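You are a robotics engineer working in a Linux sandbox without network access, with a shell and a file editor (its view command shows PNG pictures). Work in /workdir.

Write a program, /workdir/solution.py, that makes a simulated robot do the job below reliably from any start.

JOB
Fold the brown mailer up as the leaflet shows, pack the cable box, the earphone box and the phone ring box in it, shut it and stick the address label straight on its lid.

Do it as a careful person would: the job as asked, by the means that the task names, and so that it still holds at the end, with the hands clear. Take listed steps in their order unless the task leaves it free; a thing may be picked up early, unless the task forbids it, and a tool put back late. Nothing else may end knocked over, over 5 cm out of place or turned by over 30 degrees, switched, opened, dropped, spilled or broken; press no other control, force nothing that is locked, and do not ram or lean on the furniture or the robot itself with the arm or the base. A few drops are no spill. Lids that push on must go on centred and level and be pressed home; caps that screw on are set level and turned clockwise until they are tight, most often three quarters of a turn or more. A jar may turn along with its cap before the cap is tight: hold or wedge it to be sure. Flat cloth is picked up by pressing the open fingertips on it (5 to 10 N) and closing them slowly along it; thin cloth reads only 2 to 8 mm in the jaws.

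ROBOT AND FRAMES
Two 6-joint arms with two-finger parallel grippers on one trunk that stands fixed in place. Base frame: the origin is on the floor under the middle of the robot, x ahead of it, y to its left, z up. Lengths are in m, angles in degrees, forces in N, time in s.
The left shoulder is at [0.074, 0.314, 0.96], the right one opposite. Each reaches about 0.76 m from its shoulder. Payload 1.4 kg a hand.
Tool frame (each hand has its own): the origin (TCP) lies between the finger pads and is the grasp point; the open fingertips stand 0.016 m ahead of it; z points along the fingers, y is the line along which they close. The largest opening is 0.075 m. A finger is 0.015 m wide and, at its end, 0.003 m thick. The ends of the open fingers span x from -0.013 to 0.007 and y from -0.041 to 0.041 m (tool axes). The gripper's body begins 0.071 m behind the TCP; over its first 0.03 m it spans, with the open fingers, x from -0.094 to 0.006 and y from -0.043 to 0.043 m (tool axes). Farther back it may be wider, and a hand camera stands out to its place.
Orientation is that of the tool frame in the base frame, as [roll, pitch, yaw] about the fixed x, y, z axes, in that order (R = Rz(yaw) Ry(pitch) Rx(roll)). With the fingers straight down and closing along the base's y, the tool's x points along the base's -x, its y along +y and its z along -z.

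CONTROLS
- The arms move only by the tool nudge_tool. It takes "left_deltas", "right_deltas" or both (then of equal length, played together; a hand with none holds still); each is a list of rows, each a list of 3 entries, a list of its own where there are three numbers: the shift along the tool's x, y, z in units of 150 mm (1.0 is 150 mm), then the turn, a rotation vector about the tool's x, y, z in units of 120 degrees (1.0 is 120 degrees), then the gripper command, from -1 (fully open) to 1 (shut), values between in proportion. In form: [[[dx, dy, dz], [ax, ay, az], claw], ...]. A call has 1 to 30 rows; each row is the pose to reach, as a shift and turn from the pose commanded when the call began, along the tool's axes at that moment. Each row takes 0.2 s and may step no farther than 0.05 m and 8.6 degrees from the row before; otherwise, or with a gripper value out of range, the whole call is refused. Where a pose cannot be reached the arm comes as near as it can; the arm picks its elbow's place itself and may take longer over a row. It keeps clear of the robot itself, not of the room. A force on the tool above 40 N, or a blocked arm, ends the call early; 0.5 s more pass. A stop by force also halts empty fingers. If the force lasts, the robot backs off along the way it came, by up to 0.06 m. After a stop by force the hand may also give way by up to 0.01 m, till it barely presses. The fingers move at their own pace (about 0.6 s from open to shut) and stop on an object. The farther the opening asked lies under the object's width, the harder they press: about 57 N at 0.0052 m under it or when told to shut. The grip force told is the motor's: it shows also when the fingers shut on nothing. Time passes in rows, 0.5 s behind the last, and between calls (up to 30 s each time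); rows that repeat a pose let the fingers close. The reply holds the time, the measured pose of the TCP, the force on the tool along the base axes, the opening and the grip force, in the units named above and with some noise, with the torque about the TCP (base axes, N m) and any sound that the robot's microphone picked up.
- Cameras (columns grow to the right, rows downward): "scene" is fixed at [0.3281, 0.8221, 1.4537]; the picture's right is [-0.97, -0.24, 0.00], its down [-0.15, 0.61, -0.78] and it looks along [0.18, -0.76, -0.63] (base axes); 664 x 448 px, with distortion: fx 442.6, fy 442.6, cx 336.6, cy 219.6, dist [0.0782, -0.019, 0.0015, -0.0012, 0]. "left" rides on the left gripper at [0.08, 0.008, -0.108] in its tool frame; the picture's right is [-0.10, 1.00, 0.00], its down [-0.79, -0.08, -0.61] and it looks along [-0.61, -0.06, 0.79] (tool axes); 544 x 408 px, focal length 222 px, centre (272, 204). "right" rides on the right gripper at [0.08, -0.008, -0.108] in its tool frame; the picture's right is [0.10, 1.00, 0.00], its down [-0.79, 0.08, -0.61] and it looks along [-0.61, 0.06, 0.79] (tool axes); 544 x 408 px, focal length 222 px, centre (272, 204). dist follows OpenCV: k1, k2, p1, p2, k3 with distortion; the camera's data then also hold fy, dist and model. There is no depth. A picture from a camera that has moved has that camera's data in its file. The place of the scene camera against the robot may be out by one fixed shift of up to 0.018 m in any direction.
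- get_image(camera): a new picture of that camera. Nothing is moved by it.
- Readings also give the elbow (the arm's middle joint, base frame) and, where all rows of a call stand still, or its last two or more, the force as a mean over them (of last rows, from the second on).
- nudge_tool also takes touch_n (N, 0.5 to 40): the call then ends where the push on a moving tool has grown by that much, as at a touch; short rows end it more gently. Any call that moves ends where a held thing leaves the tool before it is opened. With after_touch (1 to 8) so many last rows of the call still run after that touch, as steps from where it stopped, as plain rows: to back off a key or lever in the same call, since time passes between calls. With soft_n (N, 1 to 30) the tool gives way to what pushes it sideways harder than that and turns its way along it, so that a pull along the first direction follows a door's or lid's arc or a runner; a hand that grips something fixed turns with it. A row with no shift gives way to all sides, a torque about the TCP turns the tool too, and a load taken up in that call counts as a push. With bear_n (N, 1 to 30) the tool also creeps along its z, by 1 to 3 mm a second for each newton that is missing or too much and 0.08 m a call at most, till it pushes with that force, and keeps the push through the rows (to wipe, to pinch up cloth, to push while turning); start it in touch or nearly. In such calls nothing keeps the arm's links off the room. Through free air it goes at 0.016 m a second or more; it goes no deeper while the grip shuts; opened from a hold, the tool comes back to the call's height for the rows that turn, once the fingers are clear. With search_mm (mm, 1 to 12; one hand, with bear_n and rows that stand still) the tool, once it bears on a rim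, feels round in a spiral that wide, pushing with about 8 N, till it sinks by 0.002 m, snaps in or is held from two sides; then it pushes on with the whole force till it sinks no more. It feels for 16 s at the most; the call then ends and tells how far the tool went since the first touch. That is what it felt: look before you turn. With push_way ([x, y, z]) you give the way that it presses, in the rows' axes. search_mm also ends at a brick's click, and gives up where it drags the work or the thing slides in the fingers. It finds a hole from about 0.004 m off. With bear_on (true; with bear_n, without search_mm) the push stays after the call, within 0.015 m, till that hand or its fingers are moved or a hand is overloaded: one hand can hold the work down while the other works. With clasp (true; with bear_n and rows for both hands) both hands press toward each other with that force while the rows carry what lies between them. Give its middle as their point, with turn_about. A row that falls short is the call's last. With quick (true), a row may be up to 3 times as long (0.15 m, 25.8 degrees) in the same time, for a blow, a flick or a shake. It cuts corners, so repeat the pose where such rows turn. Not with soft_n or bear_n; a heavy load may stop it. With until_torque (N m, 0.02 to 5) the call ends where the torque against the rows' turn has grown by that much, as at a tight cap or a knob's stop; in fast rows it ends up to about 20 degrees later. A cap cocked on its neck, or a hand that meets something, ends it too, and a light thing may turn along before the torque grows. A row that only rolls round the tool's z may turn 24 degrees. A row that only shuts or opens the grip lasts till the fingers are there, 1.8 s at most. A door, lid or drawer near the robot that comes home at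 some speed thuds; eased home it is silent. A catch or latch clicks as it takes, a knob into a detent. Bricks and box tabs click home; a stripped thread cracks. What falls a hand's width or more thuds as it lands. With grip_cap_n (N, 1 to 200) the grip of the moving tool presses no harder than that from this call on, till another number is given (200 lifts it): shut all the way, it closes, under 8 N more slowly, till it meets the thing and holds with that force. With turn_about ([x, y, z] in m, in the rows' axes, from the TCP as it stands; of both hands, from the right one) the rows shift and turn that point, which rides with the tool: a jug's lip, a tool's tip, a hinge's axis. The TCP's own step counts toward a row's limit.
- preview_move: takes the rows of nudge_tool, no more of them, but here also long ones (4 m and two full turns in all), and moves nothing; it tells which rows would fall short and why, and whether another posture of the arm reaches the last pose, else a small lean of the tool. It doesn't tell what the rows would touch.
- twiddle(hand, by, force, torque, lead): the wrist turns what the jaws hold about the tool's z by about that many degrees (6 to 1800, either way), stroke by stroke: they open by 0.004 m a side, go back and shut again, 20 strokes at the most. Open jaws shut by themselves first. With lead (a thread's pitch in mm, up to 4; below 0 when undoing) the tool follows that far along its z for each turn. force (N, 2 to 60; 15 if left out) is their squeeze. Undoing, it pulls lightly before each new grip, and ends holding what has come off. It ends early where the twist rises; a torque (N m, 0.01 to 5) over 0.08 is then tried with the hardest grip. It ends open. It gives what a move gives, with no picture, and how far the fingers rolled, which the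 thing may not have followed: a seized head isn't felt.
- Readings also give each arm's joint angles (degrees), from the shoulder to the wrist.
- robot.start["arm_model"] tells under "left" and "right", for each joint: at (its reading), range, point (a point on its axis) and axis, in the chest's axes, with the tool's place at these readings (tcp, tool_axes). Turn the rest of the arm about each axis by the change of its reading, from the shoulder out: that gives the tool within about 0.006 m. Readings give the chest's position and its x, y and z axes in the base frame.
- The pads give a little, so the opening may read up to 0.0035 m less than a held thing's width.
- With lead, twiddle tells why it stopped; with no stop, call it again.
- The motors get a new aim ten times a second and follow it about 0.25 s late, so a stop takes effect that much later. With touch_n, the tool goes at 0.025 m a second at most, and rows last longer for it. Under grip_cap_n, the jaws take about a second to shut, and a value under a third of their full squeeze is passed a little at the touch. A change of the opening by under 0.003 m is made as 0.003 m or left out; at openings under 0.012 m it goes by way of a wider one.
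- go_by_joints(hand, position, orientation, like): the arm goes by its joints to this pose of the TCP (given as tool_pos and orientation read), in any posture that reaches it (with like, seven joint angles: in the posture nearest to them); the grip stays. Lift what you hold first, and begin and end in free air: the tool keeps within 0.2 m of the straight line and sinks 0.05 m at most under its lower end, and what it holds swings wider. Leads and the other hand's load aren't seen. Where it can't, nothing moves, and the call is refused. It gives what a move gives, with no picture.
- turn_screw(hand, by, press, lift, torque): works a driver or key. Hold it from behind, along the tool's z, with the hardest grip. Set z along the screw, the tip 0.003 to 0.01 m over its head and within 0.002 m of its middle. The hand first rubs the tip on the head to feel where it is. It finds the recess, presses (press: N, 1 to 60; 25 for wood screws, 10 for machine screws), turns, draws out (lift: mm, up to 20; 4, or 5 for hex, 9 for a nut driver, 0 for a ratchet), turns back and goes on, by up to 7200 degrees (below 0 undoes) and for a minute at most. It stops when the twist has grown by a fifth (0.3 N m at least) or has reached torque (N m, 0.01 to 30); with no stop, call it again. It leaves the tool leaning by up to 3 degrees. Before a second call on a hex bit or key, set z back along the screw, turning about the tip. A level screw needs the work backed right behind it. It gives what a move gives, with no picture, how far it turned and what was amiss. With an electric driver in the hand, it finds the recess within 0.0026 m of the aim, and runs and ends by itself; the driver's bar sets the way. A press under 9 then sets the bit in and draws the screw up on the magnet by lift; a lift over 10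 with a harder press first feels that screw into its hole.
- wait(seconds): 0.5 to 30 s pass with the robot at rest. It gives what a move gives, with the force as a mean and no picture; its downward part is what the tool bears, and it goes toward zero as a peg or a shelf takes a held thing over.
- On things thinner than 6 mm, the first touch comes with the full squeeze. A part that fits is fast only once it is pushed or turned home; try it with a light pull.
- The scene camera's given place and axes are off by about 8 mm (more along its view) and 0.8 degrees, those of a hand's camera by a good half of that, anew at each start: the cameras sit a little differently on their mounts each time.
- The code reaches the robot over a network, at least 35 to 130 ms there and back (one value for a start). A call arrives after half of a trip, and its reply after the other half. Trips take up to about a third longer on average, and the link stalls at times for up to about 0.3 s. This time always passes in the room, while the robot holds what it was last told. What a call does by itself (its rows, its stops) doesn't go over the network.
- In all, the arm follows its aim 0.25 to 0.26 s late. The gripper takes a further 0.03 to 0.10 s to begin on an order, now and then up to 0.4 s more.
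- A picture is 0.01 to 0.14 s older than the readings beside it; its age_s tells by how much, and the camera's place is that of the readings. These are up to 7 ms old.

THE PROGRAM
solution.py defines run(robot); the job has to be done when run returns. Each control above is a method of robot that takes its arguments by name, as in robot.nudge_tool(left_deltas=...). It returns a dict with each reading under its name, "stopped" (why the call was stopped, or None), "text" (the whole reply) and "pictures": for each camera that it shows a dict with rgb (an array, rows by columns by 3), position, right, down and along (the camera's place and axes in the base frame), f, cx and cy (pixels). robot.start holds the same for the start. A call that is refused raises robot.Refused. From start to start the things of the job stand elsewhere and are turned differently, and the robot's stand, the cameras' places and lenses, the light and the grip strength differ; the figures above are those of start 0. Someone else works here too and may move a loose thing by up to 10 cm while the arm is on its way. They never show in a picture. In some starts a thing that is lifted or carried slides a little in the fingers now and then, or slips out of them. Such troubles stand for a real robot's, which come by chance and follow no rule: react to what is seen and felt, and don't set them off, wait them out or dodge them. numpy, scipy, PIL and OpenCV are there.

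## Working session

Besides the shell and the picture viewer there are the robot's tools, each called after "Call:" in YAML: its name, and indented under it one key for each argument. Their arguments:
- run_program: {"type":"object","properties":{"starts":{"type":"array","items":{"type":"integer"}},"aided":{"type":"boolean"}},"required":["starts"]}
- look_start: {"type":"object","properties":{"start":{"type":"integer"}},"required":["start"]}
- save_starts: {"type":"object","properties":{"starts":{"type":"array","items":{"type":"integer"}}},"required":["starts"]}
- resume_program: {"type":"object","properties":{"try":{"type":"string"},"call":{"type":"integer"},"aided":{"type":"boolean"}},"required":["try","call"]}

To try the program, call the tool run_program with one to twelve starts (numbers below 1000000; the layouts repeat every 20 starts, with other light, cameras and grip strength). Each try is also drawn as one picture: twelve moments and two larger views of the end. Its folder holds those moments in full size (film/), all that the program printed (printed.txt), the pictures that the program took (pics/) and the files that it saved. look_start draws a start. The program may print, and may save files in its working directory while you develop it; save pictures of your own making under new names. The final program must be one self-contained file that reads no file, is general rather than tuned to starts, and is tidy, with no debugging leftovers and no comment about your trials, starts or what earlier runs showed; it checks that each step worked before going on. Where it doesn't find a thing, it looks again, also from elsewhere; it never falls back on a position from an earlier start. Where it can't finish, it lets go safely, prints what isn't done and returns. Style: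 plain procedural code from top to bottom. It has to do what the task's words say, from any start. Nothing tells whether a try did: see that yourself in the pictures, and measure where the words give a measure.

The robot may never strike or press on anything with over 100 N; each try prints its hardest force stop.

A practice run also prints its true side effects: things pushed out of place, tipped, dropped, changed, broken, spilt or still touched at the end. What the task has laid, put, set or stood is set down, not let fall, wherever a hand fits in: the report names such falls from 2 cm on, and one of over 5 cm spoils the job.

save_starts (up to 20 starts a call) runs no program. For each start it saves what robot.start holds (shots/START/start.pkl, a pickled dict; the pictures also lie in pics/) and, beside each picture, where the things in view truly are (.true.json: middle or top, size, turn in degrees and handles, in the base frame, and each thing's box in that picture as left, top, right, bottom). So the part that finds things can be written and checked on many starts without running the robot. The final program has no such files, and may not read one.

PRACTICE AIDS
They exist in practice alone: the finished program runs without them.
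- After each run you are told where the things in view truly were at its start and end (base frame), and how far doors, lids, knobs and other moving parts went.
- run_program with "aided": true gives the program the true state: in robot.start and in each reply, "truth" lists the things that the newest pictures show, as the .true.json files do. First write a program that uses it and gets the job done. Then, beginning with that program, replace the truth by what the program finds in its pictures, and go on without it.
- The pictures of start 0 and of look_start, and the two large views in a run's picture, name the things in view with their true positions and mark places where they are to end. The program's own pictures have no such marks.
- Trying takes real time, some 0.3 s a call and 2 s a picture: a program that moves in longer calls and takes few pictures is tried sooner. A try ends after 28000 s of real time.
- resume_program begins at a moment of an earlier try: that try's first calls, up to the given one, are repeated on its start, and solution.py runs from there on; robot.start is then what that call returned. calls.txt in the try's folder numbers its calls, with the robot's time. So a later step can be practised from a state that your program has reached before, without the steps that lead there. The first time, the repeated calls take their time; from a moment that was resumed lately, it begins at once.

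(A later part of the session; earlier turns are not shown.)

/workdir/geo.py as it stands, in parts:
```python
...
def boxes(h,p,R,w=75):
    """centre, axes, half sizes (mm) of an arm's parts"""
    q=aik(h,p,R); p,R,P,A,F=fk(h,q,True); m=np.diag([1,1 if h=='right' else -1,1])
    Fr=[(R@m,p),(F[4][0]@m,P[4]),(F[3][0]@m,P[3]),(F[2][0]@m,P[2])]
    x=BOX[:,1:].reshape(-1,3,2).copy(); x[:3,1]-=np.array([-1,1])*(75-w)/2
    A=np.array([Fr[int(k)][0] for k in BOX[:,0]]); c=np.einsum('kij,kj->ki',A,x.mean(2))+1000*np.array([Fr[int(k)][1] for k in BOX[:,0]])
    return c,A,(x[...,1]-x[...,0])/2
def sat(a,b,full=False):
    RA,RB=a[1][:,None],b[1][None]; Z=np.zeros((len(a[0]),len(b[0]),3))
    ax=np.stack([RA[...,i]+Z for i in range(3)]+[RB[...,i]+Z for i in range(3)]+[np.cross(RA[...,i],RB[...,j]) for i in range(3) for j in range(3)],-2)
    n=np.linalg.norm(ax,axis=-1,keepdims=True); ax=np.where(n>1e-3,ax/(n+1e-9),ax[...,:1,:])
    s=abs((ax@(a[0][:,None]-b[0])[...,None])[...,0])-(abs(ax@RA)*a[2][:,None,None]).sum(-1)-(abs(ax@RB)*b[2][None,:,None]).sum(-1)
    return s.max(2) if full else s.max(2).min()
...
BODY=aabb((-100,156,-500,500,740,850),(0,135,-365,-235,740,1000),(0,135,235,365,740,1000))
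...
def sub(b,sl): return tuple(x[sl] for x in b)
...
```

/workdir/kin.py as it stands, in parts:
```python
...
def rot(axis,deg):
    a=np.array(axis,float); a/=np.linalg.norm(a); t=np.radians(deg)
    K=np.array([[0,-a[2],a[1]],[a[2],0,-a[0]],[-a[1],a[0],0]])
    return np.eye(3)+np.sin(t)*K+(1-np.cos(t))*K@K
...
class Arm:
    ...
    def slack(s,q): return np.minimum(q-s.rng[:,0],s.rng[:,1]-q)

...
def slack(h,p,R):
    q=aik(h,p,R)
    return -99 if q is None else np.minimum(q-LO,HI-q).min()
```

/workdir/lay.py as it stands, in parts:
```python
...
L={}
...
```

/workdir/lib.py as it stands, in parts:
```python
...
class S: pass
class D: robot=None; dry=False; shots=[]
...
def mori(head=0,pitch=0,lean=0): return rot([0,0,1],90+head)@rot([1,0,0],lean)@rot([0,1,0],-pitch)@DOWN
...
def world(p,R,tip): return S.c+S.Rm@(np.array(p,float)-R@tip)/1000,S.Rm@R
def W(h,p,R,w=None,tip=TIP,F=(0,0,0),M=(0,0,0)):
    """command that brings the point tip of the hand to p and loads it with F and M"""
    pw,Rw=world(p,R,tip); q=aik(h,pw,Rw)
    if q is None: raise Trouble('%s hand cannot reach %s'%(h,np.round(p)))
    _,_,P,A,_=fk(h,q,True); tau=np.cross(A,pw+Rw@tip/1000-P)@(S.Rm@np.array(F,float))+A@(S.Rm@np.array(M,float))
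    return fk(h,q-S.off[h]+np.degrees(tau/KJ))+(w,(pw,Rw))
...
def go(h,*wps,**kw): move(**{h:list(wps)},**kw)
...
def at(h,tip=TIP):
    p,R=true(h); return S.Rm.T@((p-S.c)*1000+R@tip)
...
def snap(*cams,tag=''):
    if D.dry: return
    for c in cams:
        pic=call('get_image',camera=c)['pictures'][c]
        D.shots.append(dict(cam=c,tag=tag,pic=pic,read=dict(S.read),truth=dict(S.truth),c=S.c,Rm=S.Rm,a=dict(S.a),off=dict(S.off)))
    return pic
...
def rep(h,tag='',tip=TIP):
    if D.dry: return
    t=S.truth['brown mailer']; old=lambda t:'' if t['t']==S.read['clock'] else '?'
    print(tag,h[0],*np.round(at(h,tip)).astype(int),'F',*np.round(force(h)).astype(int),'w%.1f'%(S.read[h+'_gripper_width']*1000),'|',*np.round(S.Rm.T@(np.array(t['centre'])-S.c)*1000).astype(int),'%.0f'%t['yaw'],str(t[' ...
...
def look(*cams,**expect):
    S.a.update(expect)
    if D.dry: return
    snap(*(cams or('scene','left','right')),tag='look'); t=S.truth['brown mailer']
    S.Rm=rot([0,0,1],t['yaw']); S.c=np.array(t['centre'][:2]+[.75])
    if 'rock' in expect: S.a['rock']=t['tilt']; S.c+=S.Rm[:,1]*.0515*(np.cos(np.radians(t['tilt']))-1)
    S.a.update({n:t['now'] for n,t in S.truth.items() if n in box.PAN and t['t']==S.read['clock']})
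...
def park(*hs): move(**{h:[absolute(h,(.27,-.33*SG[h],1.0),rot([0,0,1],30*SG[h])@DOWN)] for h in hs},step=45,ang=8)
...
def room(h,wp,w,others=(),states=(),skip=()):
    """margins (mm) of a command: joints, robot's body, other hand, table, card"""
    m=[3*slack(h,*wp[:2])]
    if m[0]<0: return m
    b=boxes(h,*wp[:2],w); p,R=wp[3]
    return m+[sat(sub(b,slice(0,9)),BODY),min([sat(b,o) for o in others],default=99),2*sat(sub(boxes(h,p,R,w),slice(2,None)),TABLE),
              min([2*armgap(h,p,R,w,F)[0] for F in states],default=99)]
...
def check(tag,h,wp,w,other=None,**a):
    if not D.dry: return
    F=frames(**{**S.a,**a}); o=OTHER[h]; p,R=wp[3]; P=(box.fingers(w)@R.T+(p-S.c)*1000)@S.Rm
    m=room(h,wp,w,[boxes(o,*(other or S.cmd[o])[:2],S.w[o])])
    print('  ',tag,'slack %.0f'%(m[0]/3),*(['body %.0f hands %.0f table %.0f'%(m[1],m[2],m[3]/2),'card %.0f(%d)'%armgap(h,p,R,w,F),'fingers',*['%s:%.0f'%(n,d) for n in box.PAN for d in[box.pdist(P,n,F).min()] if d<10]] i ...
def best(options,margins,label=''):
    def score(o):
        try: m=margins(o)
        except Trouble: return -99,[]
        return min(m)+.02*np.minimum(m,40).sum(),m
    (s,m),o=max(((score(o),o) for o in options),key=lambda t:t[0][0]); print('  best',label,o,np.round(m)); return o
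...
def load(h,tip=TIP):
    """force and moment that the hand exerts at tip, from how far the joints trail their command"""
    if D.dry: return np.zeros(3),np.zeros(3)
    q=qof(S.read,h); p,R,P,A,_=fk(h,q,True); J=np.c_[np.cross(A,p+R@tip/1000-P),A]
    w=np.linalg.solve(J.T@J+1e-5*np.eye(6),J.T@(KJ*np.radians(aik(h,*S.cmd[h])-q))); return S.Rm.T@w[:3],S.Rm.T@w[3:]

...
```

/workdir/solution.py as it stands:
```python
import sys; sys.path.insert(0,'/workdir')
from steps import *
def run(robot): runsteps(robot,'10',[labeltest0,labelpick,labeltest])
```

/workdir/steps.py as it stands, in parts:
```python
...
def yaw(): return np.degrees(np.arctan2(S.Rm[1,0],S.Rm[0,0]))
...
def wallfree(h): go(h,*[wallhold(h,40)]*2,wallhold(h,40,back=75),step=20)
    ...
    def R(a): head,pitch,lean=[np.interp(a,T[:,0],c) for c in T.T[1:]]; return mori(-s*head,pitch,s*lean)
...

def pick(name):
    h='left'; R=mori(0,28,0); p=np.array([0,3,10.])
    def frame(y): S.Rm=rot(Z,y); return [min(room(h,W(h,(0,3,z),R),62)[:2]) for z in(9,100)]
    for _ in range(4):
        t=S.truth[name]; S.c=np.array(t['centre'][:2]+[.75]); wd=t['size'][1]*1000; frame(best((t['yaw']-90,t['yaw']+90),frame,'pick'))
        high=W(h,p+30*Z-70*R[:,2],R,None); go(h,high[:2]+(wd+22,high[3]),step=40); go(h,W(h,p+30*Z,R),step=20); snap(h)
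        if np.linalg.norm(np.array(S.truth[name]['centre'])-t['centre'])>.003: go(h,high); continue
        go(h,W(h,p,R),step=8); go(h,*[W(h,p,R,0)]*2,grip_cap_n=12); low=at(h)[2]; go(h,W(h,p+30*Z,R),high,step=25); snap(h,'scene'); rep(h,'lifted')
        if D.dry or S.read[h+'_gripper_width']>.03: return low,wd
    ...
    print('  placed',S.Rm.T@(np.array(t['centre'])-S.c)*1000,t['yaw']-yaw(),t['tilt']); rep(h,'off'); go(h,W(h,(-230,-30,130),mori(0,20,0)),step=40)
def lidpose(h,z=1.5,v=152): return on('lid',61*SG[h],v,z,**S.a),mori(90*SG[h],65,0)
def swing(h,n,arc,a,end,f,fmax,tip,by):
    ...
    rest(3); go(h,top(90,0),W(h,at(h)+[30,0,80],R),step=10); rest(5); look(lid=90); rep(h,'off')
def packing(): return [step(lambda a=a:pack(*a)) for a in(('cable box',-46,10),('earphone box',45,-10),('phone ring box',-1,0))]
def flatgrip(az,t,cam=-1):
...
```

```bash
cd /workdir && for f in kin.py cal.py geo.py box.py dry.py dr.sh last.py mont.py rect.py lay.py solution_dev.py; do echo "#### $f"; cat $f; done
```

```text
#### kin.py
import numpy as np
from scipy.spatial.transform import Rotation as Rot
def rpy(o): return Rot.from_euler('xyz',o,degrees=True).as_matrix()
def rot(axis,deg):
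    a=np.array(axis,float); a/=np.linalg.norm(a); t=np.radians(deg)
    K=np.array([[0,-a[2],a[1]],[a[2],0,-a[0]],[-a[1],a[0],0]])
    return np.eye(3)+np.sin(t)*K+(1-np.cos(t))*K@K
J=[0,1,3,4,5,6]
class Arm:
    def __init__(s,start,h):
        m=start['arm_model'][h]; c=np.array(start['chest position'])
        s.at=np.array(m['at'])[J]; s.rng=np.array(m['range'])[J]
        s.pt=np.array(m['point'])[J]+c; s.ax=np.array(m['axis'])[J]; s.ax/=np.linalg.norm(s.ax,axis=1)[:,None]
        s.tcp=np.array(m['tcp'])+c; U,_,V=np.linalg.svd(np.array(m['tool_axes']).T); s.R=U@V
    def fk(s,q,full=False):
        R=np.eye(3);t=np.zeros(3);P=[];A=[]
        for i in range(6):
            P.append(R@s.pt[i]+t);A.append(R@s.ax[i])
            r=rot(s.ax[i],q[i]-s.at[i]); t=R@(s.pt[i]-r@s.pt[i])+t; R=R@r
        p=R@s.tcp+t
        if full: return p,R@s.R,np.array(P),np.array(A)
        return p,R@s.R
    def ik(s,p,R,q0=None,it=60,margin=0):
        q=np.array(s.at if q0 is None else q0,float)
        for k in range(it):
            pp,RR,P,A=s.fk(q,True)
            e=np.r_[p-pp,0.2*Rot.from_matrix(R@RR.T).as_rotvec()]
            if np.linalg.norm(e)<1e-4: break
            Jm=np.vstack([np.cross(A,pp-P).T,0.2*A.T])
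            dq=np.degrees(np.linalg.solve(Jm.T@Jm+1e-5*np.eye(6),Jm.T@e))
            dq*=min(1,15/max(abs(dq)))
            q=np.clip(q+dq,s.rng[:,0]+margin,s.rng[:,1]-margin)
        return q,np.linalg.norm(e)
    def slack(s,q): return np.minimum(q-s.rng[:,0],s.rng[:,1]-q)

LO=np.array([-148,-88,2,-88,2,-118.]);HI=np.array([173,118,175,88,178,118.])
def aik(h,p,R):
    """analytic IK, elbow up, wrist not flipped. returns q or None"""
    sg=1 if h=='right' else -1
    W=np.array(p)-0.044*R[:,0]-0.1663*R[:,2]-np.array([0.06,-0.3*sg,0.96])
    a=np.arctan2(W[1],W[0]); u=np.array([np.cos(a),np.sin(a),0]); n=np.array([-u[1],u[0],0]); z=R[:,2]
    d=z-n*(z@n)
    d/=np.linalg.norm(d)+1e-12
    a5=np.cross(d,n)
    w=W-0.074*d; r,hh=w@u-0.02,w[2]
    L1,L2=0.264,np.hypot(0.245,0.06); D=np.hypot(r,hh)
    if D>=L1+L2: return None
    q2=np.pi/2-np.arctan2(hh,r)-np.arccos(np.clip((L1*L1+D*D-L2*L2)/(2*L1*D),-1,1))
    e=np.array([r-L1*np.sin(q2),hh-L1*np.cos(q2)])
    f=-np.arctan2(e[1],e[0])+np.arctan2(0.06,0.245)   # pitch down of forearm
    q3=f-q2+np.pi/2
    q4=np.arctan2(-d[2],d@u)-f
    q4=(q4+np.pi)%(2*np.pi)-np.pi
    q5=np.pi/2-sg*np.arcsin(np.clip(z@n,-1,1))
    x0=-a5; y0=np.cross(z,x0)
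    q6=sg*np.arctan2(R[:,0]@y0,R[:,0]@x0)
    return np.degrees([sg*a,q2,q3,q4,q5,q6])
def slack(h,p,R):
    q=aik(h,p,R)
    return -99 if q is None else np.minimum(q-LO,HI-q).min()
#### cal.py
import numpy as np, cv2
from kin import *
from scipy.optimize import least_squares
from scipy.ndimage import gaussian_filter1d, map_coordinates, gaussian_filter
OUT=np.array([[6.4, 39.59, 11.15], [6.47, 40.38, 6.3], [6.54, 41.45, 0.24], [6.64, 42.59, -7.03], [6.75, 44.42, -15.51], [6.86, 47.96, -24.0], [6.99, 51.89, -33.69], [7.12, 55.89, -43.39], [7.24, 59.57, -53.08]])/1000
INN=np.array([[3.72, 37.33, 14.79], [-1.47, 36.63, 12.97], [-6.88, 36.64, 9.94], [-11.42, 36.76, 5.09], [-16.8, 36.76, -0.97], [-23.0, 37.11, -8.24], [-29.21, 37.46, -15.51], [-36.24, 37.87, -24.0], [-43.89, 38.38, -32.48]])/1000
def nominal(h):
    sg=1 if h=='right' else -1
    r=np.array([0.0974*sg,0.9952,0]); r/=np.linalg.norm(r); a=np.array([-0.6093,0.0596*sg,0.7908]); a-=r*(a@r); a/=np.linalg.norm(a)
    return np.array([0.0798,-0.008*sg,-0.1078]),np.array([r,np.cross(a,r),a]).T
def mount(h,rgb):
    p,R=nominal(h); g=gaussian_filter(rgb[...,0].astype(float)**0.7,0.7)
    t=np.linspace(0,8,25); P=[];S=[]
    for s in(1,-1):
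        for c,k in((OUT,s),(INN,-s)):
            P.append(np.array([np.interp(t,np.arange(9),c[:,i]) for i in range(3)]).T*[1,s,1]-[0,.00046,0]); S.append(k)
    P=np.array(P);S=np.array(S)
    def pr(x):
        c=(P-p-x[:3])@(Rot.from_rotvec(x[3:]).as_matrix()@R); return c[...,:2]/c[...,2:]*222.2+[271.5,203.5]
    d=np.gradient(pr(np.zeros(6)),axis=1); d/=np.linalg.norm(d,axis=2)[...,None]; N=d[...,::-1]*[1,-1]*S[:,None,None]
    at=lambda U:map_coordinates(g,[U[...,1],U[...,0]],order=1)
    best=(-1e9,)
    for dz in(-.009,-.0045,0,.0045,.009):
        for a in np.arange(-.01,.0101,.001):
            for b in np.arange(-.01,.0101,.001):
                x=np.r_[R@[a,b,dz],0,0,0]; U=pr(x); sc=np.clip(at(U+1.5*N)-at(U-1.5*N),-5,5).sum()
                if sc>best[0]: best=(sc,x)
    x=best[1]
    for r in(3,2,2):
        U=pr(x); t=np.arange(-r,r+.01,.25); d=gaussian_filter1d(at(U[:,:,None]+t[:,None]*N[:,:,None]),2,axis=2,order=1)
        k=d[...,1:-1].argmax(2)[...,None]+1; a,b,c=[np.take_along_axis(d,k+i,2)[...,0] for i in(-1,0,1)]
        Q=U+N*(t[k[...,0]]+.25*np.clip(.5*(a-c)/(a-2*b+c-1e-9),-1,1))[...,None]; w=np.clip(b/.6,0,1)
        x=least_squares(lambda x:np.r_[(((pr(x)-Q)*N).sum(2)*w/.3).ravel(),x[:3]/.004,x[3:]/.003],x,loss='soft_l1',x_scale=.001).x
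    return p+x[:3],Rot.from_rotvec(x[3:]).as_matrix()@R,x
L=[]
for s in(1,-1):
    L+=[((s*.0883,-.048),(s*.0883,-.015)),((s*.0883,.015),(s*.0883,.048)),((s*.14975,-.045),(s*.14975,.045)),((s*.085,.058),(s*.085,.105)),((s*.085,-.058),(s*.085,-.105)),((s*.0768,.115),(s*.0768,.2)),((-.075,s*.0515),(0,s*.0515)),((0,s*.0515),(.075,s*.0515)),((0,.1093),(s*.07,.1093)),((0,.209),(s*.07,.209))]
def pin(P,p,R):
    c=(P-p)@R; return c[...,:2]/np.maximum(c[...,2:],1e-3)*222.2+[271.5,203.5]
def crease_obs(rgb,p,R,c,Rm,rng):
    rgb=rgb.astype(float); g=np.log(rgb.mean(2)+5); red=cv2.GaussianBlur((rgb[...,0]-rgb[...,2])/(rgb.sum(2)+5),(0,0),1.5); obs=[]
    for a,b in L:
        a=np.r_[a,.003];b=np.r_[b,.003];d=b-a;l=np.linalg.norm(d);d/=l;n=np.array([-d[1],d[0],0])
        k=max(1,int(l/0.016))
        for j in range(k):
            u=(j+np.linspace(0,1,12))*l/k; v=np.arange(-rng-.006,rng+.006,.0004)
            uv=pin((a+u[:,None,None]*d+v[None,:,None]*n)@Rm.T+c,p,R)
            if uv.min()<2 or uv[...,0].max()>541 or uv[...,1].max()>405: continue
            if map_coordinates(red,[uv[...,1],uv[...,0]],order=1)[:,15:-15].mean(0).min()<0.05: continue
            pr=map_coordinates(g,[uv[...,1],uv[...,0]],order=1).mean(0)
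            r=gaussian_filter1d(pr,10)-gaussian_filter1d(pr,5); i=15+np.argmax(r[15:-15])
            if r[i]<0.006: continue
            P0=a+u.mean()*d; obs.append((P0@Rm.T+c,Rm@n,pin((P0+v[i]*n)@Rm.T+c,p,R)))
    return tuple(map(np.array,zip(*obs))) if len(obs)>8 else None
def crease_res(ob,p,R):
    P0,N,Q=ob; ray=np.c_[(Q-[271.5,203.5])/222.2,np.ones(len(Q))]@R.T
    return ((p+ray*((P0[:,2]-p[2])/ray[:,2])[:,None]-P0)*N).sum(1)*1000
AX=np.array([[0,0,1.],[0,1,0],[0,1,0],[0,1,0],[0,0,-1],[1,0,0]])
PT=np.array([[.06,0,.919],[.08,0,.96],[.08,0,1.224],[.325,0,1.284],[.399,0,1.284],[.434,0,1.284]])
Q0=np.array([0,0,90,0,90,0.])
def fk(h,q,full=False):
    sg=1 if h=='right' else -1; R=np.eye(3);t=np.zeros(3);P=[];A=[];F=[]
    for i in range(6):
        ax=AX[i]*(sg if i in(0,4,5) else 1); P.append(R@PT[i]+t);A.append(R@ax)
        r=rot(ax,q[i]-Q0[i]); t=R@(PT[i]-r@PT[i])+t; R=R@r; F.append((R,t))
    o=np.array([0,-.3*sg,0]); p=R@[.5653,0,1.24]+t+o; RR=R@np.array([[0,0,1],[0,1,0],[-1,0,0.]])
    return (p,RR,np.array(P)+o,np.array(A),[(R,t+o) for R,t in F]) if full else (p,RR)
COM=np.array([[.07,0,.95],[.08,0,1.09],[.2,0,1.275],[.385,0,1.32],[.42,0,1.284],[.47,0,1.28]]);MASS=np.array([.1,1.4,1.0,.47,.4,.7])
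def torque(h,q):
    p,R,P,A,F=fk(h,q,True); C=np.array([R@c+t for (R,t),c in zip(F,COM)])
    return np.array([A[i]@np.cross(C[i:]-P[i],MASS[i:,None]*[0,0,-9.81]).sum(0) for i in range(6)])
def qof(read,h): return aik(h,np.array(read[h+'_tool_pos']),rpy(read[h+'_orientation']))
#### geo.py
import numpy as np
from cal import *
BOX=np.array([(0,-15,8,-42,42,-10,16),(0,-50,8,-52,52,-40,-10),(0,-92,8,-62,62,-72,-48),(0,-96,8,-44,44,-103,-70),(0,-74,-14,-28,28,-190,-100),(0,62,100,-28,12,-140,-88),(0,0,70,-16,6,-125,-105),
 (1,-28,45,-26,26,-26,26),(2,-25,103,-28,28,-25,88),(3,0,280,-38,40,25,95)],float)
def boxes(h,p,R,w=75):
    """centre, axes, half sizes (mm) of an arm's parts"""
    q=aik(h,p,R); p,R,P,A,F=fk(h,q,True); m=np.diag([1,1 if h=='right' else -1,1])
    Fr=[(R@m,p),(F[4][0]@m,P[4]),(F[3][0]@m,P[3]),(F[2][0]@m,P[2])]
    x=BOX[:,1:].reshape(-1,3,2).copy(); x[:3,1]-=np.array([-1,1])*(75-w)/2
    A=np.array([Fr[int(k)][0] for k in BOX[:,0]]); c=np.einsum('kij,kj->ki',A,x.mean(2))+1000*np.array([Fr[int(k)][1] for k in BOX[:,0]])
    return c,A,(x[...,1]-x[...,0])/2
def sat(a,b,full=False):
    RA,RB=a[1][:,None],b[1][None]; Z=np.zeros((len(a[0]),len(b[0]),3))
    ax=np.stack([RA[...,i]+Z for i in range(3)]+[RB[...,i]+Z for i in range(3)]+[np.cross(RA[...,i],RB[...,j]) for i in range(3) for j in range(3)],-2)
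    n=np.linalg.norm(ax,axis=-1,keepdims=True); ax=np.where(n>1e-3,ax/(n+1e-9),ax[...,:1,:])
    s=abs((ax@(a[0][:,None]-b[0])[...,None])[...,0])-(abs(ax@RA)*a[2][:,None,None]).sum(-1)-(abs(ax@RB)*b[2][None,:,None]).sum(-1)
    return s.max(2) if full else s.max(2).min()
def aabb(*L):
    x=np.array(L,float).reshape(-1,3,2); return x.mean(2),np.tile(np.eye(3),(len(x),1,1)),(x[...,1]-x[...,0])/2
BODY=aabb((-100,156,-500,500,740,850),(0,135,-365,-235,740,1000),(0,135,235,365,740,1000))
TABLE=aabb((150,1000,-900,900,700,750))
def sub(b,sl): return tuple(x[sl] for x in b)
def place(c,yaw,p,R,tip):
    Rm=rot([0,0,1],yaw); Rw=Rm@R
    return np.array([c[0],c[1],.75])+Rm@(np.array(p)/1000.)-Rw@np.array(tip),Rw
KJ=np.array([80,80,80,10,10,10.])
def compliance(h,p,R,tip):
    _,_,P,A,_=fk(h,aik(h,p,R),True); Jm=np.cross(A,p+R@np.array(tip)-P).T; return 1000*(Jm/KJ)@Jm.T
#### box.py
import numpy as np
from kin import rot
def mirror(P): return P+[(-x,y) for x,y in P[::-1]]
PAN={'base':(None,None,None,mirror([(88.3,-51.5),(88.3,51.5)])),
 'fw':('base',(0,-51.5),(-1,0),mirror([(85,-51.5),(85,-109.5)])),
 'bw':('base',(0,51.5),(1,0),mirror([(85,51.5),(85,109.3)])),
 'lid':('bw',(0,109.3),(1,0),mirror([(77,109.3),(77,209)])),
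 'tuck':('lid',(0,209),(1,0),mirror([(73.3,209),(72,243),(66,256),(52,261.5)]))}
for s,n in((1,'r'),(-1,'l')):
    ear=[(85,108),(105.6,106),(131.3,91.8),(132.5,60.5),(128,54.5),(85,54.5)]
    PAN[n+'be']=('bw',(85*s,0),(0,-s),[(x*s,y) for x,y in ear])
    PAN[n+'fe']=('fw',(85*s,0),(0,-s),[(x*s,-y) for x,y in ear])
    PAN[n+'ow']=('base',(88.3*s,0),(0,-s),[(88.3*s,-53.2),(146.4*s,-53.2),(146.4*s,53.2),(88.3*s,53.2)])
    PAN[n+'wt']=(n+'ow',(146.4*s,0),(0,-s),[(146.4*s,-49),(153.1*s,-49),(153.1*s,49),(146.4*s,49)])
    PAN[n+'iw']=(n+'wt',(153.1*s,0),(0,-s),[(153.1*s,-49),(208.6*s,-46.6),(208.6*s,46.6),(153.1*s,49)])
    PAN[n+'wing']=('lid',(76.8*s,0),(0,-s),[(x*s,y) for x,y in[(76.8,203),(126,186.6),(126.5,154.5),(112,135),(99,120.5),(86,113),(76.8,111.5)]])
def frames(**a):
    r=rot((-1,0,0),a.get('rock',0)); p=np.array([0,51.5,1.5]); t=p-r@p
    k=a.get('roll',0); q=rot((0,1,0),k); p=np.array([88.3*np.sign(k),0,1.5])
    F={'base':(q@r,q@(t-p)+p+(0,0,a.get('up',0)))}
    for n,(par,p,ax,_) in PAN.items():
        if par:
            r=rot((*ax,0),a.get(n,0)); p=np.array((*p,1.5)); R,t=F[par]; F[n]=(R@r,R@(p-r@p)+t)
    return F
def on(n,x,y,z=1.5,**a):
    R,t=frames(**a)[n]; return R@np.array((x,y,z),float)+t
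def grid(x0,x1,y0,y1,z0,z1,s=9):
    ax=[np.linspace(a,b,int(abs(b-a)/s)+2) for a,b in((x0,x1),(y0,y1),(z0,z1))]
    P=np.stack(np.meshgrid(*ax,indexing='ij'),-1); m=np.ones(P.shape[:3],bool); m[1:-1,1:-1,1:-1]=False
    return P[m]
FZ=np.array([16,13,10,5,-1,-8,-15.5,-24,-33,-43,-53,-70]);FX=np.array([1,-1.5,-6.9,-11.4,-16.8,-23,-29,-36,-44,-53,-62,-80]);FT=np.array([3.2,3.2,3.3,3.6,4.3,5.2,7,10.5,14.5,18.5,22,24])
FING=np.array([(x,y,z) for z,x0,t in zip(FZ,FX,FT) for x in np.linspace(x0,6.5,int((6.5-x0)/7)+2) for y in(0,t*(0.35+0.65*(x-x0)/(6.5-x0)))])
FINE=np.array([(x,y,z) for z in np.arange(16,-70,-2.5) for x0,t in[(np.interp(-z,-FZ,FX),np.interp(-z,-FZ,FT))] for x in np.linspace(x0,6.5,int((6.5-x0)/4)+2) for y in(0,t*(0.35+0.65*(x-x0)/(6.5-x0)))])
def fingers(w): return np.vstack([FINE*[1,-1,1]-[0,w/2,0],FINE+[0,w/2,0]])
def outside(Q,n):
    V=np.array(PAN[n][3]); E=np.roll(V,-1,0)-V
    N=E[:,::-1]*[1,-1]/np.linalg.norm(E,axis=1)[:,None]; N*=np.sign(((V-V.mean(0))*N).sum(1))[:,None]
    return (Q[...,:2]@N.T-(V*N).sum(1)).max(-1)
BULK=np.vstack([grid(-96,8,-44,44,-103,-70),grid(-74,-14,-28,28,-190,-100),grid(62,100,-28,12,-140,-88),grid(0,70,-16,6,-125,-105)])
def cloud(h,w):
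    """finger A, finger B, bulk (tool frame, mm)"""
    return FING*[1,-1,1]-[0,w/2,0],FING+[0,w/2,0],BULK*[1,1 if h=='right' else -1,1]
def pdist(P,n,F):
    R,t=F[n]; Q=(P-t)@R; V=np.array(PAN[n][3]); E=np.roll(V,-1,0)-V
    N=E[:,::-1]*[1,-1]/np.linalg.norm(E,axis=1)[:,None]; N*=np.sign(((V-V.mean(0))*N).sum(1))[:,None]
    d=(Q[:,:2]@N.T-(V*N).sum(1)).max(1)
    return np.hypot(np.maximum(d,0),Q[:,2]-1.5)-1.5
def clear(P,F,skip=()):
    return min((pdist(P,n,F).min(),n) for n in PAN if n not in skip)
def held(n,x,y,az,cam=1,**a):
    """tool pose gripping panel n at flat (x,y); az: flat direction from the grip to the hand's body; cam: side of the camera"""
    b=np.array([np.cos(np.radians(az)),np.sin(np.radians(az)),0]); z=-b; xt=cam*np.cross([0,0,1],b)
    R,t=frames(**a)[n]; return R@np.array((x,y,1.5))+t,R@np.array([xt,np.cross(z,xt),z]).T

def sheet(F,skip=()):
    """points spread over the panels"""
    out=[]
    for n,(R,t) in F.items():
        if n not in skip: out.append(PTS[n]@R.T+t)
    return np.vstack(out)
def spread(n):
    V=np.array(PAN[n][3]); G=np.stack(np.meshgrid(*[np.linspace(a,b,int((b-a)/14)+2) for a,b in zip(V.min(0),V.max(0))]),-1).reshape(-1,2)
    P=np.vstack([G[outside(G,n)<.1],V,(V+np.roll(V,1,0))/2]); return np.c_[P,np.full(len(P),1.5)]
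PTS={n:spread(n) for n in PAN}
#### dry.py
import sys,pickle,json,lib,solution
from lib import *
class Mock: pass
m=Mock(); m.start=pickle.load(open('shots/%s/start.pkl'%sys.argv[1],'rb')); m.start['truth']=sum([json.load(open(f))['things'] for f in glob.glob('shots/%s/pics/*.true.json'%sys.argv[1])],[])
if len(sys.argv)>2:
    m.start['clock']=float(sys.argv[2]); lib.note=lambda r:0
D.dry=True; lib.dump=lambda:0; solution.run(m)
#### dr.sh
python3 dry.py $1 $2 | awk '{ if ($0 ~ /slack/) { for(i=1;i<=NF;i++){ if(($i=="slack"||$i=="body"||$i=="hands"||$i=="table"||$i=="card") && $(i+1)+0<'${3:-8}') {print; break} } } else print }'
#### last.py
import pickle,cv2,numpy as np,sys,glob
d=glob.glob('runs/%s_*'%sys.argv[1])[0]; Sh=pickle.load(open(d+'/shots.pkl','rb'))
def im(s):
    a=s['pic']['rgb'][...,::-1]
    if s['cam']=='scene':
        p=s['pic']; v=s['c']+[0,0,.08]-np.array(p['position']); u=int(p['cx']+p['f']*(v@p['right'])/(v@p['along'])); w=int(p['cy']+p['f']*(v@p['down'])/(v@p['along']))
        a=cv2.getRectSubPix(np.ascontiguousarray(a),(240,180),(u,w))
    a=cv2.resize(a,(480,360),interpolation=cv2.INTER_CUBIC); a=(255*(a/255.)**.7).astype(np.uint8); cv2.putText(a,'%s %.1f'%(s['cam'],s['read']['clock']),(3,14),0,.5,(0,255,255)); return a
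if len(sys.argv)<3: print([(i,s['cam'][0],s['read']['clock']) for i,s in enumerate(Sh)][-40:]); sys.exit()
I=[im(Sh[int(k)]) for k in sys.argv[2:]]; n=3 if len(I)!=4 else 2
while len(I)%n and len(I)>n: I.append(I[0]*0)
cv2.imwrite('v/a.png',np.vstack([np.hstack(I[i:i+n]) for i in range(0,len(I),n)]))
#### mont.py
import sys,cv2,numpy as np,glob,os
# usage: mont.py out scale cols files...
out,sc,cols=sys.argv[1],float(sys.argv[2]),int(sys.argv[3])
ims=[]
for f in sys.argv[4:]:
    crop=None
    if '@' in f:
        f,c=f.split('@'); crop=[int(x) for x in c.split(',')]
    im=cv2.imread(f)
    if crop: im=im[crop[1]:crop[3],crop[0]:crop[2]]
    g=float(os.environ.get('G',0.75))
    im=(255*(im/255.)**g).astype(np.uint8)
    im=cv2.resize(im,None,fx=sc,fy=sc,interpolation=cv2.INTER_CUBIC if sc>1 else cv2.INTER_AREA)
    cv2.putText(im,os.path.basename(f)[:-4],(3,14),0,0.5,(0,255,255),1)
    ims.append(im)
h=max(i.shape[0] for i in ims);w=max(i.shape[1] for i in ims)
rows=(len(ims)+cols-1)//cols
M=np.zeros((rows*h,cols*w,3),np.uint8)
for k,i in enumerate(ims): M[k//cols*h:k//cols*h+i.shape[0],k%cols*w:k%cols*w+i.shape[1]]=i
cv2.imwrite(out,M)
#### rect.py
import pickle,numpy as np,cv2
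from kin import *
np.set_printoptions(precision=4,suppress=True,linewidth=200)
def camR(pic):
    U,_,V=np.linalg.svd(np.array([pic['right'],pic['down'],pic['along']]).T); return U@V
def proj(pic,P,pos=None,R=None):
    pos=pic['position'] if pos is None else pos; R=camR(pic) if R is None else R
    c=(P-pos)@R; z=np.maximum(c[...,2],1e-3); x=c[...,0]/z; y=c[...,1]/z
    if 'dist' in pic:
        k1,k2,p1,p2,k3=pic['dist']; r=x*x+y*y; f=1+k1*r+k2*r*r+k3*r**3
        x,y=x*f+2*p1*x*y+p2*(r+2*x*x),y*f+p1*(r+2*y*y)+2*p2*x*y
    return np.stack([pic['f']*x+pic['cx']-0.5,pic.get('fy',pic['f'])*y+pic['cy']-0.5],-1)
def mframe(t):
    return np.array(t['centre'][:2]+[0.75]),rot([0,0,1],t['yaw'])
def rectify(pic,c,Rm,pos=None,R=None,res=0.001,ext=(-0.24,0.24,-0.14,0.29),z=0.003):
    X,Y=np.meshgrid(np.arange(ext[0],ext[1],res),np.arange(ext[3],ext[2],-res))
    P=np.stack([X,Y,np.full_like(X,z)],-1)@Rm.T+c
    uv=proj(pic,P,pos,R).astype(np.float32)
    return cv2.remap(pic['rgb'],uv[...,0],uv[...,1],cv2.INTER_CUBIC)
if __name__=='__main__':
    sh=pickle.load(open('runs/003_start7/shots.pkl','rb'))
    ims=[]
    for s in sh[:20]:
        c,Rm=mframe(s['truth']['brown mailer'])
        im=rectify(s['pic'],c,Rm)[...,::-1].copy()
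        im=(255*(im/255.)**0.7).astype(np.uint8)
        cv2.rectangle(im,(240-88,290-52),(240+88,290+52),(0,255,0),1)
        ims.append(im)
    ims=[ims[i] for i in (0,1,3,5,7,8,9,10,13,14,16,18)]
    cv2.imwrite('v/a.png',np.vstack([np.hstack(ims[i*4:i*4+4]) for i in range(3)]))
#### lay.py
import json,glob,numpy as np
L={}
for k in range(20):
    T={}
    for f in glob.glob('/workdir/shots/%d/pics/*.true.json'%k):
        for t in json.load(open(f))['things']: T[t['name']]=t
    L[k]=T
if __name__=='__main__':
  for k,T in L.items():
    print(k,*['%s %s %.0f'%(n[:7],np.round(np.array(T[n]['centre'][:2])*1000).astype(int),T[n]['yaw']) if n in T else n[:7]+' -' for n in('brown mailer','address label','label feeder','picking tray','leaflet')],sep=' | ')
  print(sorted(set(n for T in L.values() for n in T))); print(L[0]['address label'],L[0].get('label feeder'),L[0].get('leaflet'),L[0].get('picking tray'))
#### solution_dev.py
import sys; sys.path.insert(0,'/workdir')
from steps import *
def run(robot): runsteps(robot,'10',[square,tucklift,tuckpush,backfold,rock,frontfold,backpress,frontpush]+side('left')+side('right')+packing()+[lidgrip,flap,step(wing,'right'),step(wing,'left'),lidfold,shut])
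```

```bash
cd /workdir && sed -n 1,167p dev.py | grep -n "def calibrate" ; awk '/def calibrate/,/^def [a-z]+\(/' dev.py | head -5; grep -n "^def " dev.py | head -50; grep "^295 \|^362 " runs/067_start10/calls.txt runs/068_start10/calls.txt | cut -c1-100; ls runs | tail -5; ls st | wc -l
```

```text
98:def calibrate(key):
def calibrate(key):
8:def note(r):
11:def meas(h): return np.array(S.last[h+'_tool_pos']),rpy(S.last[h+'_orientation'])
12:def init(robot):
15:def dense(p0,R0,g0,wps,step,ang):
24:def move(left=None,right=None,step=0.03,ang=7,**kw):
51:def snap(*cams,tag=''):
56:def dump(): pickle.dump(S.shots,open('shots.pkl','wb'))
58:def ori(yaw=0,pitch=0,lean=0):
61:def angles():
63:def st(h):
67:def setframe():
69:def mori(head=0,pitch=0,lean=0): return rot([0,0,1],90)@ori(head,pitch,lean)
71:def fA(w=75): return (0,-w/2000,0.016)
72:def fB(w=75): return (0,w/2000,0.016)
74:def tocmd(h,p,R):
78:def true(h): return fk(h,qof(S.last,h)+S.off[h])
80:def W(h,p,R,g=None,tip=TIP,F=None,M=(0,0,0)):
86:def G(w): return 1-2*w/75.
87:def tipm(h,tip=TIP):
89:def rep(h,tag='',tip=TIP):
93:def angles2():
95:def wait(t): note(S.robot.wait(seconds=t))
96:def park(*hs):
98:def calibrate(key):
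120:def settle(h,p,R,g=None,tip=TIP,n=3,tol=0.8):
128:def ang(n): return S.truth['brown mailer '+n]['now']
129:def force(h): return np.round(S.Rm.T@np.array(S.last[h+'_ft_force'])).astype(int)
130:def pinat(h,x,y,R,N=18,g=1):
133:def preview(**P):
140:def comp(h,p,R,tip): return S.Rm.T@compliance(h,*W(h,p,R,None,tip),tip)@S.Rm
141:def catch(h,edge,inw,O,g,A,pre=6,gap=7):
148:def liftx(h,sg,xh,L,y,pit,lean,ro,pre,ft,angs,w=60,step=.004):
161:def frame(cx,cy,yaw): S.c=np.array([cx,cy,.75]); S.Rm=rot([0,0,1],yaw)
162:def holdw(h,n,x,y,az,cam=1,g=1,F=None,M=(0,0,0),off=(0,0,0),**a):
164:def unpin(h,up=50):
166:def pinf(h,x,y,P,N,F=(0,0)):
runs/067_start10/calls.txt:295 501.2 s wait
runs/067_start10/calls.txt:362 598.6 s get_image
runs/068_start10/calls.txt:295 501.2 s wait
runs/068_start10/calls.txt:362 577.8 s wait
077_start10
078_start10
079_start10
080_start10
081_start10
132
```

```bash
cd /workdir && python3 - <<'E'
s=open('steps.py').read()
a=s.index('def pick(name)'); b=s.index('def lidpose')
s=s[:a]+'''def pick(name,pitch,ends,ahead):
    h='left'; R=mori(0,pitch,0); p=np.array([0,-ahead,10.])
    def frame(y): S.Rm=rot(Z,y); return [min(room(h,W(h,(0,3,z),R),62)[:2]) for z in(9,100)]
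    for _ in range(4):
        t=S.truth[name]; S.c=np.array(t['centre'][:2]+[.75]); wd=t['size'][1-ends]*1000; frame(best([t['yaw']+k-90*ends for k in(-90,90)],frame,'pick'))
        high=W(h,p+30*Z-70*R[:,2],R,None); go(h,high[:2]+(min(wd+22,75),high[3]),step=40); go(h,W(h,p+30*Z,R),step=20); snap(h)
        if np.linalg.norm(np.array(S.truth[name]['centre'])-t['centre'])>.003: go(h,high); continue
        go(h,W(h,p,R),step=8); go(h,*[W(h,p,R,0)]*2,grip_cap_n=12); low=at(h)[2]; go(h,W(h,p+30*Z,R),high,step=25); snap(h,'scene'); rep(h,'lifted')
        if D.dry or S.read[h+'_gripper_width']>.03: return low,wd
def pack(name,x,y,pitch,ends,ahead):
    h='left'; S.watch=('bw','fw')
    if name=='cable box': wallfree(h); park(*H); look()
    home=S.c,S.Rm; low,wd=pick(name,pitch,ends,ahead); S.c,S.Rm=home; R=mori(0,pitch,0); p=np.array([x,y-ahead,low])
    go(h,W(h,(-230,-30,130),mori(0,20,0)),W(h,(x,-30,125),R),step=40); look('scene',h)
    for q in(p+70*Z-9*Y,p+4*Z-8*Y,p): check(name,h,W(h,q,R),wd+6)
    go(h,W(h,p+70*Z-9*Y,R),step=20); go(h,W(h,p+16*Z-8*Y,R),W(h,p+4*Z-8*Y,R),W(h,p+2*Z,R),W(h,p,R),step=10); snap(h); rep(h,'down')
    go(h,*[W(h,p,R,wd+6)]*2,W(h,p+20*Z,R),W(h,p+110*Z-(y+30)*Y,R),step=20,grip_cap_n=200); look('scene',h); t=S.truth[name]
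    print('  placed',S.Rm.T@(np.array(t['centre'])-S.c)*1000,t['yaw']-yaw(),t['tilt']); rep(h,'off'); go(h,W(h,(-230,-30,130),mori(0,20,0)),step=40)
'''+s[b:]
s=s.replace("(('cable box',-46,10),('earphone box',45,-10),('phone ring box',-1,0))","(('cable box',-38,8,28,0,-3),('earphone box',23,29,36,1,5),('phone ring box',23,-12,20,1,0))")
open('steps.py','w').write(s)
E
cp solution_dev.py solution.py; ls -la st | grep "10_501"; python3 dry.py 10 501.2 | head -60
```

```text
-rw-r--r-- 1 agent agent 8590 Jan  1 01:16 10_501.20.pkl
resumed /workdir/st/10_501.20.pkl 501.2
== <lambda>
   {} slack 45 body 132 hands 82 table 57 card 17(2) fingers lwt:9 liw:9
   {} slack 48 body 132 hands 123 table 116 card 61(2) fingers
  best pick -49.0 [211. 161.]
  transit left pick 171 [ 3  4 10 20 29]
   cable box slack 63 body 93 hands 212 table 125 card 5(2) fingers
   cable box slack 58 body 69 hands 213 table 59 card 0(2) fingers base:8 lfe:7 low:8 lwt:3 liw:3
   cable box slack 60 body 77 hands 220 table 55 card -5(2) fingers base:4 lfe:7 low:7 lwt:1 liw:1
  placed [-334.  137.   12.] 131.0 0
== <lambda>
  best pick -147.0 [169. 122.]
   earphone box slack 62 body 84 hands 134 table 105 card 4(2) fingers
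   earphone box slack 62 body 70 hands 162 table 39 card 2(2) fingers base:7 rfe:9 row:10 rwt:3 riw:3
   earphone box slack 62 body 78 hands 160 table 35 card -2(2) fingers base:3 rfe:9 row:9 rwt:2 riw:2
  placed [-273.  186.   12.] 123.0 0
== <lambda>
  best pick -136.0 []
TROUBLE left hand cannot reach [  0   3 100]
```

```bash
cd /workdir && cat > e6.py <<'E'
from lib import *
from lay import L
Z=np.array([0,0,1.])
S.off={h:np.zeros(6) for h in H}
def sl(c,y,pit,zs=(9,45)):
    S.c=np.array([*c,.75]); S.Rm=rot(Z,y); R=mori(0,pit,0); m=99
    for z in zs:
        pw,Rw=world((0,0,z),R,TIP); s=slack('left',pw,Rw)
        if s>0: s=min(s,sat(sub(boxes('left',pw,Rw),slice(0,9)),BODY)/3)
        m=min(m,s)
    return m
for k,T in L.items():
    out=[]
    for n in('cable box','earphone box','phone ring box'):
        t=T[n]; c=t['centre'][:2]
        out.append('%s %s %4.0f '%(n[:3],np.round(np.array(c)*1000).astype(int),t['yaw'])+' E '+' '.join('%3.0f'%max(sl(c,t['yaw']+a,p) for a in(0,180)) for p in(10,20,36))+' A '+' '.join('%3.0f'%max(sl(c,t['yaw']+a,p) for a in(90,270)) for p in(10,20,36)))
    print('%2d'%k,' | '.join(out))
E
python3 e6.py; python3 - <<'E'
import pickle
s=pickle.load(open('/workdir/st/10_501.20.pkl','rb'))
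for n in('cable box','earphone box','phone ring box','picking tray'): print(s['truth'][n])
E
```

```text
 0 cab [463 318]  149  E  45  53  56 A  48  58  50 | ear [507 383]  141  E  39  52  62 A  37  49  58 | pho [550 448]  152  E  23  40  61 A  23  40  61
 1 cab [438 452]  -22  E  46  57  56 A  46  47  39 | ear [406 381]  -30  E  52  51  43 A  47  39  32 | pho [373 310]  -19  E  50  46  38 A  34  26  17
 2 cab [357 289]  142  E  35  30  24 A  33  27  19 | ear [408 349]  134  E  49  43  36 A  51  47  41 | pho [459 408]  145  E  45  58  55 A  44  54  52
 3 cab [527 238] -113  E  37  56  64 A  30  34  36 | ear [457 272] -121  E  49  56  47 A  45  51  49 | pho [387 306] -110  E  38  30  22 A  51  47  39
 4 cab [290 231]  160  E  22  20  11 A   6  -0 -11 | ear [321 303]  152  E  28  25  20 A  18  11   2 | pho [352 375]  163  E  43  42  36 A  26  19   9
 5 cab [485 416]  -43  E  42  57  60 A  39  47  55 | ear [429 361]  -51  E  52  47  40 A  48  55  51 | pho [373 307]  -40  E  40  34  28 A  39  33  26
 6 cab [338 469]    7  E  38  38  39 A  20  13   2 | ear [343 391]   -1  E  42  41  34 A  23  15   5 | pho [349 313]   10  E  38  31  20 A  24  16   6
 7 cab [475 304] -140  E  44  54  58 A  45  58  56 | ear [428 366] -148  E  47  48  42 A  52  44  37 | pho [381 428] -137  E  45  39  34 A  40  33  27
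 8 cab [415 383]  149  E  51  53  45 A  50  42  35 | ear [458 447]  141  E  45  59  55 A  41  49  53 | pho [502 512]  152  E  31  47  65 A  29  41  57
 9 cab [395 192] -175  E  49  49  42 A  39  31  22 | ear [392 270]  177  E  32  26  16 A  39  30  21 | pho [390 348] -172  E  30  24  13 A  37  29  20
10 cab [519 364]   41  E  35  44  56 A  38  53  66 | ear [568 303]   33  E  22  35  51 A  26  45  67 | pho [616 242]   44  E -99  24  58 A -99 -99  48
11 cab [500 383] -115  E  40  55  61 A  38  48  57 | ear [431 420] -123  E  47  48  41 A  49  57  49 | pho [362 457] -112  E  30  23  14 A  45  42  37
12 cab [459 383]  -29  E  45  55  58 A  46  56  49 | ear [417 317]  -37  E  51  50  45 A  53  46  39 | pho [375 251]  -26  E  47  42  33 A  36  28  20
13 cab [338 367]   55  E  26  19  11 A  30  26  20 | ear [400 320]   47  E  50  43  37 A  47  42  35 | pho [462 272]   58  E  48  58  48 A  44  51  50
14 cab [473 324]  -73  E  47  56  48 A  40  39  33 | ear [397 305]  -81  E  40  31  22 A  38  33  23 | pho [321 286]  -70  E  15   8  -2 A  33  31  29
15 cab [235 235]   80  E  -9 -16 -19 A   5   4   5 | ear [311 217]   72  E  13   6  -4 A  30  23  10 | pho [386 199]   83  E  37  28  19 A  40  35  26
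16 cab [418 333]   79  E  47  39  30 A  46  42  34 | ear [494 314]   71  E  44  60  55 A  38  43  42 | pho [570 296]   82  E  26  49  75 A  17  20  19
17 cab [388 335]  126  E  40  33  25 A  51  46  40 | ear [453 378]  118  E  49  51  44 A  42  43  36 | pho [519 421]  129  E  36  53  67 A  31  38  47
18 cab [383 415]    9  E  41  36  26 A  35  27  17 | ear [391 338]    1  E  36  30  20 A  38  30  21 | pho [399 260]   12  E  49  44  36 A  40  32  23
19 cab [373 350]  155  E  47  44  39 A  35  27  19 | ear [410 419]  147  E  51  51  43 A  49  42  34 | pho [446 488]  158  E  43  55  61 A  42  50  42
{'name': 'cable box', 'centre': [0.519, 0.364, 0.762], 'size': [0.08, 0.04, 0.016], 'yaw': 41.0, 'tilt': 0, 'foot_top_z': [0.754, 0.77], 't': 501.2}
{'name': 'earphone box', 'centre': [0.568, 0.303, 0.762], 'size': [0.062, 0.042, 0.017], 'yaw': 33.0, 'tilt': 0, 'foot_top_z': [0.754, 0.771], 't': 501.2}
{'name': 'phone ring box', 'centre': [0.616, 0.242, 0.762], 'size': [0.05, 0.04, 0.016], 'yaw': 44.0, 'tilt': 0, 'foot_top_z': [0.754, 0.77], 't': 501.2}
{'name': 'picking tray', 'centre': [0.568, 0.303, 0.757], 'size': [0.15, 0.25, 0.014], 'yaw': 38.0, 'tilt': 0, 'foot_top_z': [0.75, 0.764], 't': 2.9}
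```

```bash
cd /workdir && python3 - <<'E'
s=open('steps.py').read()
a=s.index('def pick(name'); b=s.index('def lidpose')
s=s[:a]+'''def pick(name,pitch,ends,ahead):
    h='left'; p=np.array([0,-ahead,10.])
    def frame(o): S.Rm=rot(Z,o[0]); R=mori(0,o[1],0); return [min(room(h,W(h,q,R),62)[:2]) for q in(p,p+30*Z-50*R[:,2])]+[60-2*abs(o[1]-pitch)]
    for _ in range(4):
        t=S.truth[name]; S.c=np.array(t['centre'][:2]+[.75]); wd=t['size'][1-ends]*1000
        o=best([(t['yaw']+k-90*ends,pitch+d) for k in(-90,90) for d in range(-20,21,5)],frame,'pick'); frame(o); R=mori(0,o[1],0)
        high=W(h,p+30*Z-50*R[:,2],R,None); go(h,high[:2]+(min(wd+22,75),high[3]),step=40); go(h,W(h,p+30*Z,R),step=20); snap(h)
        if np.linalg.norm(np.array(S.truth[name]['centre'])-t['centre'])>.003: go(h,high); continue
        go(h,W(h,p,R),step=8); go(h,*[W(h,p,R,0)]*2,grip_cap_n=12); low=at(h)[2]; go(h,W(h,p+30*Z,R),high,step=25); snap(h,'scene'); rep(h,'lifted')
        if D.dry or S.read[h+'_gripper_width']>.03: return low+t['size'][ends]*500*abs(np.sin(np.radians(o[1]-pitch))),wd
def pack(name,x,y,pitch,ends,ahead):
    h='left'; S.watch=('bw','fw')
    if name=='cable box': wallfree(h); park(*H); look()
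    home=S.c,S.Rm; low,wd=pick(name,pitch,ends,ahead); S.c,S.Rm=home; R=mori(0,pitch,-4*np.sign(x)*(y>0)); p=np.array([x,y-ahead,low])
    go(h,W(h,(-230,-30,130),mori(0,20,0)),W(h,(x,-30,125),R),step=40); look('scene',h)
    for q in(p+70*Z-9*Y,p+4*Z-8*Y,p): check(name,h,W(h,q,R),wd+6)
    go(h,W(h,p+70*Z-9*Y,R),step=20); go(h,W(h,p+16*Z-8*Y,R),W(h,p+4*Z-8*Y,R),W(h,p+2*Z,R),W(h,p,R),step=10); snap(h); rep(h,'down')
    go(h,*[W(h,p,R,wd+6)]*2,W(h,p+20*Z,R),W(h,p+110*Z-(y+30)*Y,R),step=20,grip_cap_n=200); look('scene',h); t=S.truth[name]
    print('  placed',S.Rm.T@(np.array(t['centre'])-S.c)*1000,t['yaw']-yaw(),t['tilt']); rep(h,'off'); go(h,W(h,(-230,-30,130),mori(0,20,0)),step=40)
'''+s[b:]
open('steps.py','w').write(s)
E
python3 dry.py 10 501.2 | head -26; sh dr.sh 10 501.2 4 | tail -n +22 | head -50
```

```text
resumed /workdir/st/10_501.20.pkl 501.2
== <lambda>
   {} slack 45 body 132 hands 82 table 57 card 17(2) fingers lwt:9 liw:9
   {} slack 48 body 132 hands 123 table 116 card 61(2) fingers
  best pick (-49.0, 28) [211. 175.  60.]
  transit left pick 172 [ 3  4 10 16 23]
   cable box slack 59 body 93 hands 197 table 124 card 5(2) fingers
   cable box slack 62 body 69 hands 198 table 58 card 1(2) fingers base:6 lwt:7 liw:7
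   cable box slack 63 body 77 hands 206 table 54 card -5(2) fingers base:2 lwt:5 liw:5
  placed [-334.  137.   12.] 131.0 0
== <lambda>
  best pick (-147.0, 36) [168. 131.  60.]
   earphone box slack 65 body 83 hands 145 table 103 card 4(2) fingers
   earphone box slack 63 body 70 hands 172 table 37 card 2(2) fingers base:5 rwt:8 riw:8
   earphone box slack 64 body 78 hands 171 table 33 card -3(2) fingers base:1 rwt:6 riw:6
  placed [-273.  186.   12.] 123.0 0
== <lambda>
  best pick (-136.0, 20) [93. 61. 60.]
  transit left pick 172 [-9 -6 -1  4  8]
   phone ring box slack 48 body 86 hands 148 table 137 card 13(2) fingers
   phone ring box slack 61 body 65 hands 149 table 71 card 8(2) fingers base:9 fw:6
   phone ring box slack 61 body 71 hands 157 table 67 card 1(2) fingers base:5
  placed [-212.  234.   12.] 134.0 0
== lidgrip
== flap
   0 slack 30 body 285 hands 81 table 198 card 24(2) fingers
== lidfold
  best yaw -101 [25. 16. 18.]
== shut
== end
```

```bash
cd /workdir && sed -i "s/(('cable box',-38,8,28,0,-3),('earphone box',23,29,36,1,5),('phone ring box',23,-12,20,1,0))/(('cable box',-38,8,33,0,0),('earphone box',23,29,37,1,6),('phone ring box',23,-12,22,1,0))/" steps.py && python3 dry.py 10 501.2 | head -22
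```

```text
resumed /workdir/st/10_501.20.pkl 501.2
== <lambda>
   {} slack 45 body 132 hands 82 table 57 card 17(2) fingers lwt:9 liw:9
   {} slack 48 body 132 hands 123 table 116 card 61(2) fingers
  best pick (-49.0, 33) [204. 198.  60.]
   cable box slack 61 body 79 hands 178 table 112 card 13(2) fingers
   cable box slack 56 body 58 hands 200 table 46 card 7(2) fingers base:6 fw:9 lfe:9 lwt:5 liw:5
   cable box slack 58 body 66 hands 198 table 42 card 3(2) fingers base:2 lfe:8 lwt:4 liw:4
  placed [-334.  137.   12.] 131.0 0
== <lambda>
  best pick (-147.0, 37) [165. 134.  60.]
   earphone box slack 64 body 80 hands 144 table 101 card 6(2) fingers
   earphone box slack 62 body 68 hands 175 table 35 card 4(2) fingers base:5 rwt:8 riw:8
   earphone box slack 63 body 76 hands 173 table 31 card -1(2) fingers base:1 rwt:6 riw:6
  placed [-273.  186.   12.] 123.0 0
== <lambda>
  best pick (-136.0, 22) [108.  78.  60.]
  transit left pick 172 [-6 -3  2  7 12]
   phone ring box slack 50 body 83 hands 141 table 136 card 15(2) fingers
   phone ring box slack 63 body 59 hands 145 table 70 card 9(2) fingers base:9 fw:4
   phone ring box slack 63 body 65 hands 151 table 66 card 5(2) fingers base:5
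  placed [-212.  234.   12.] 134.0 0
```

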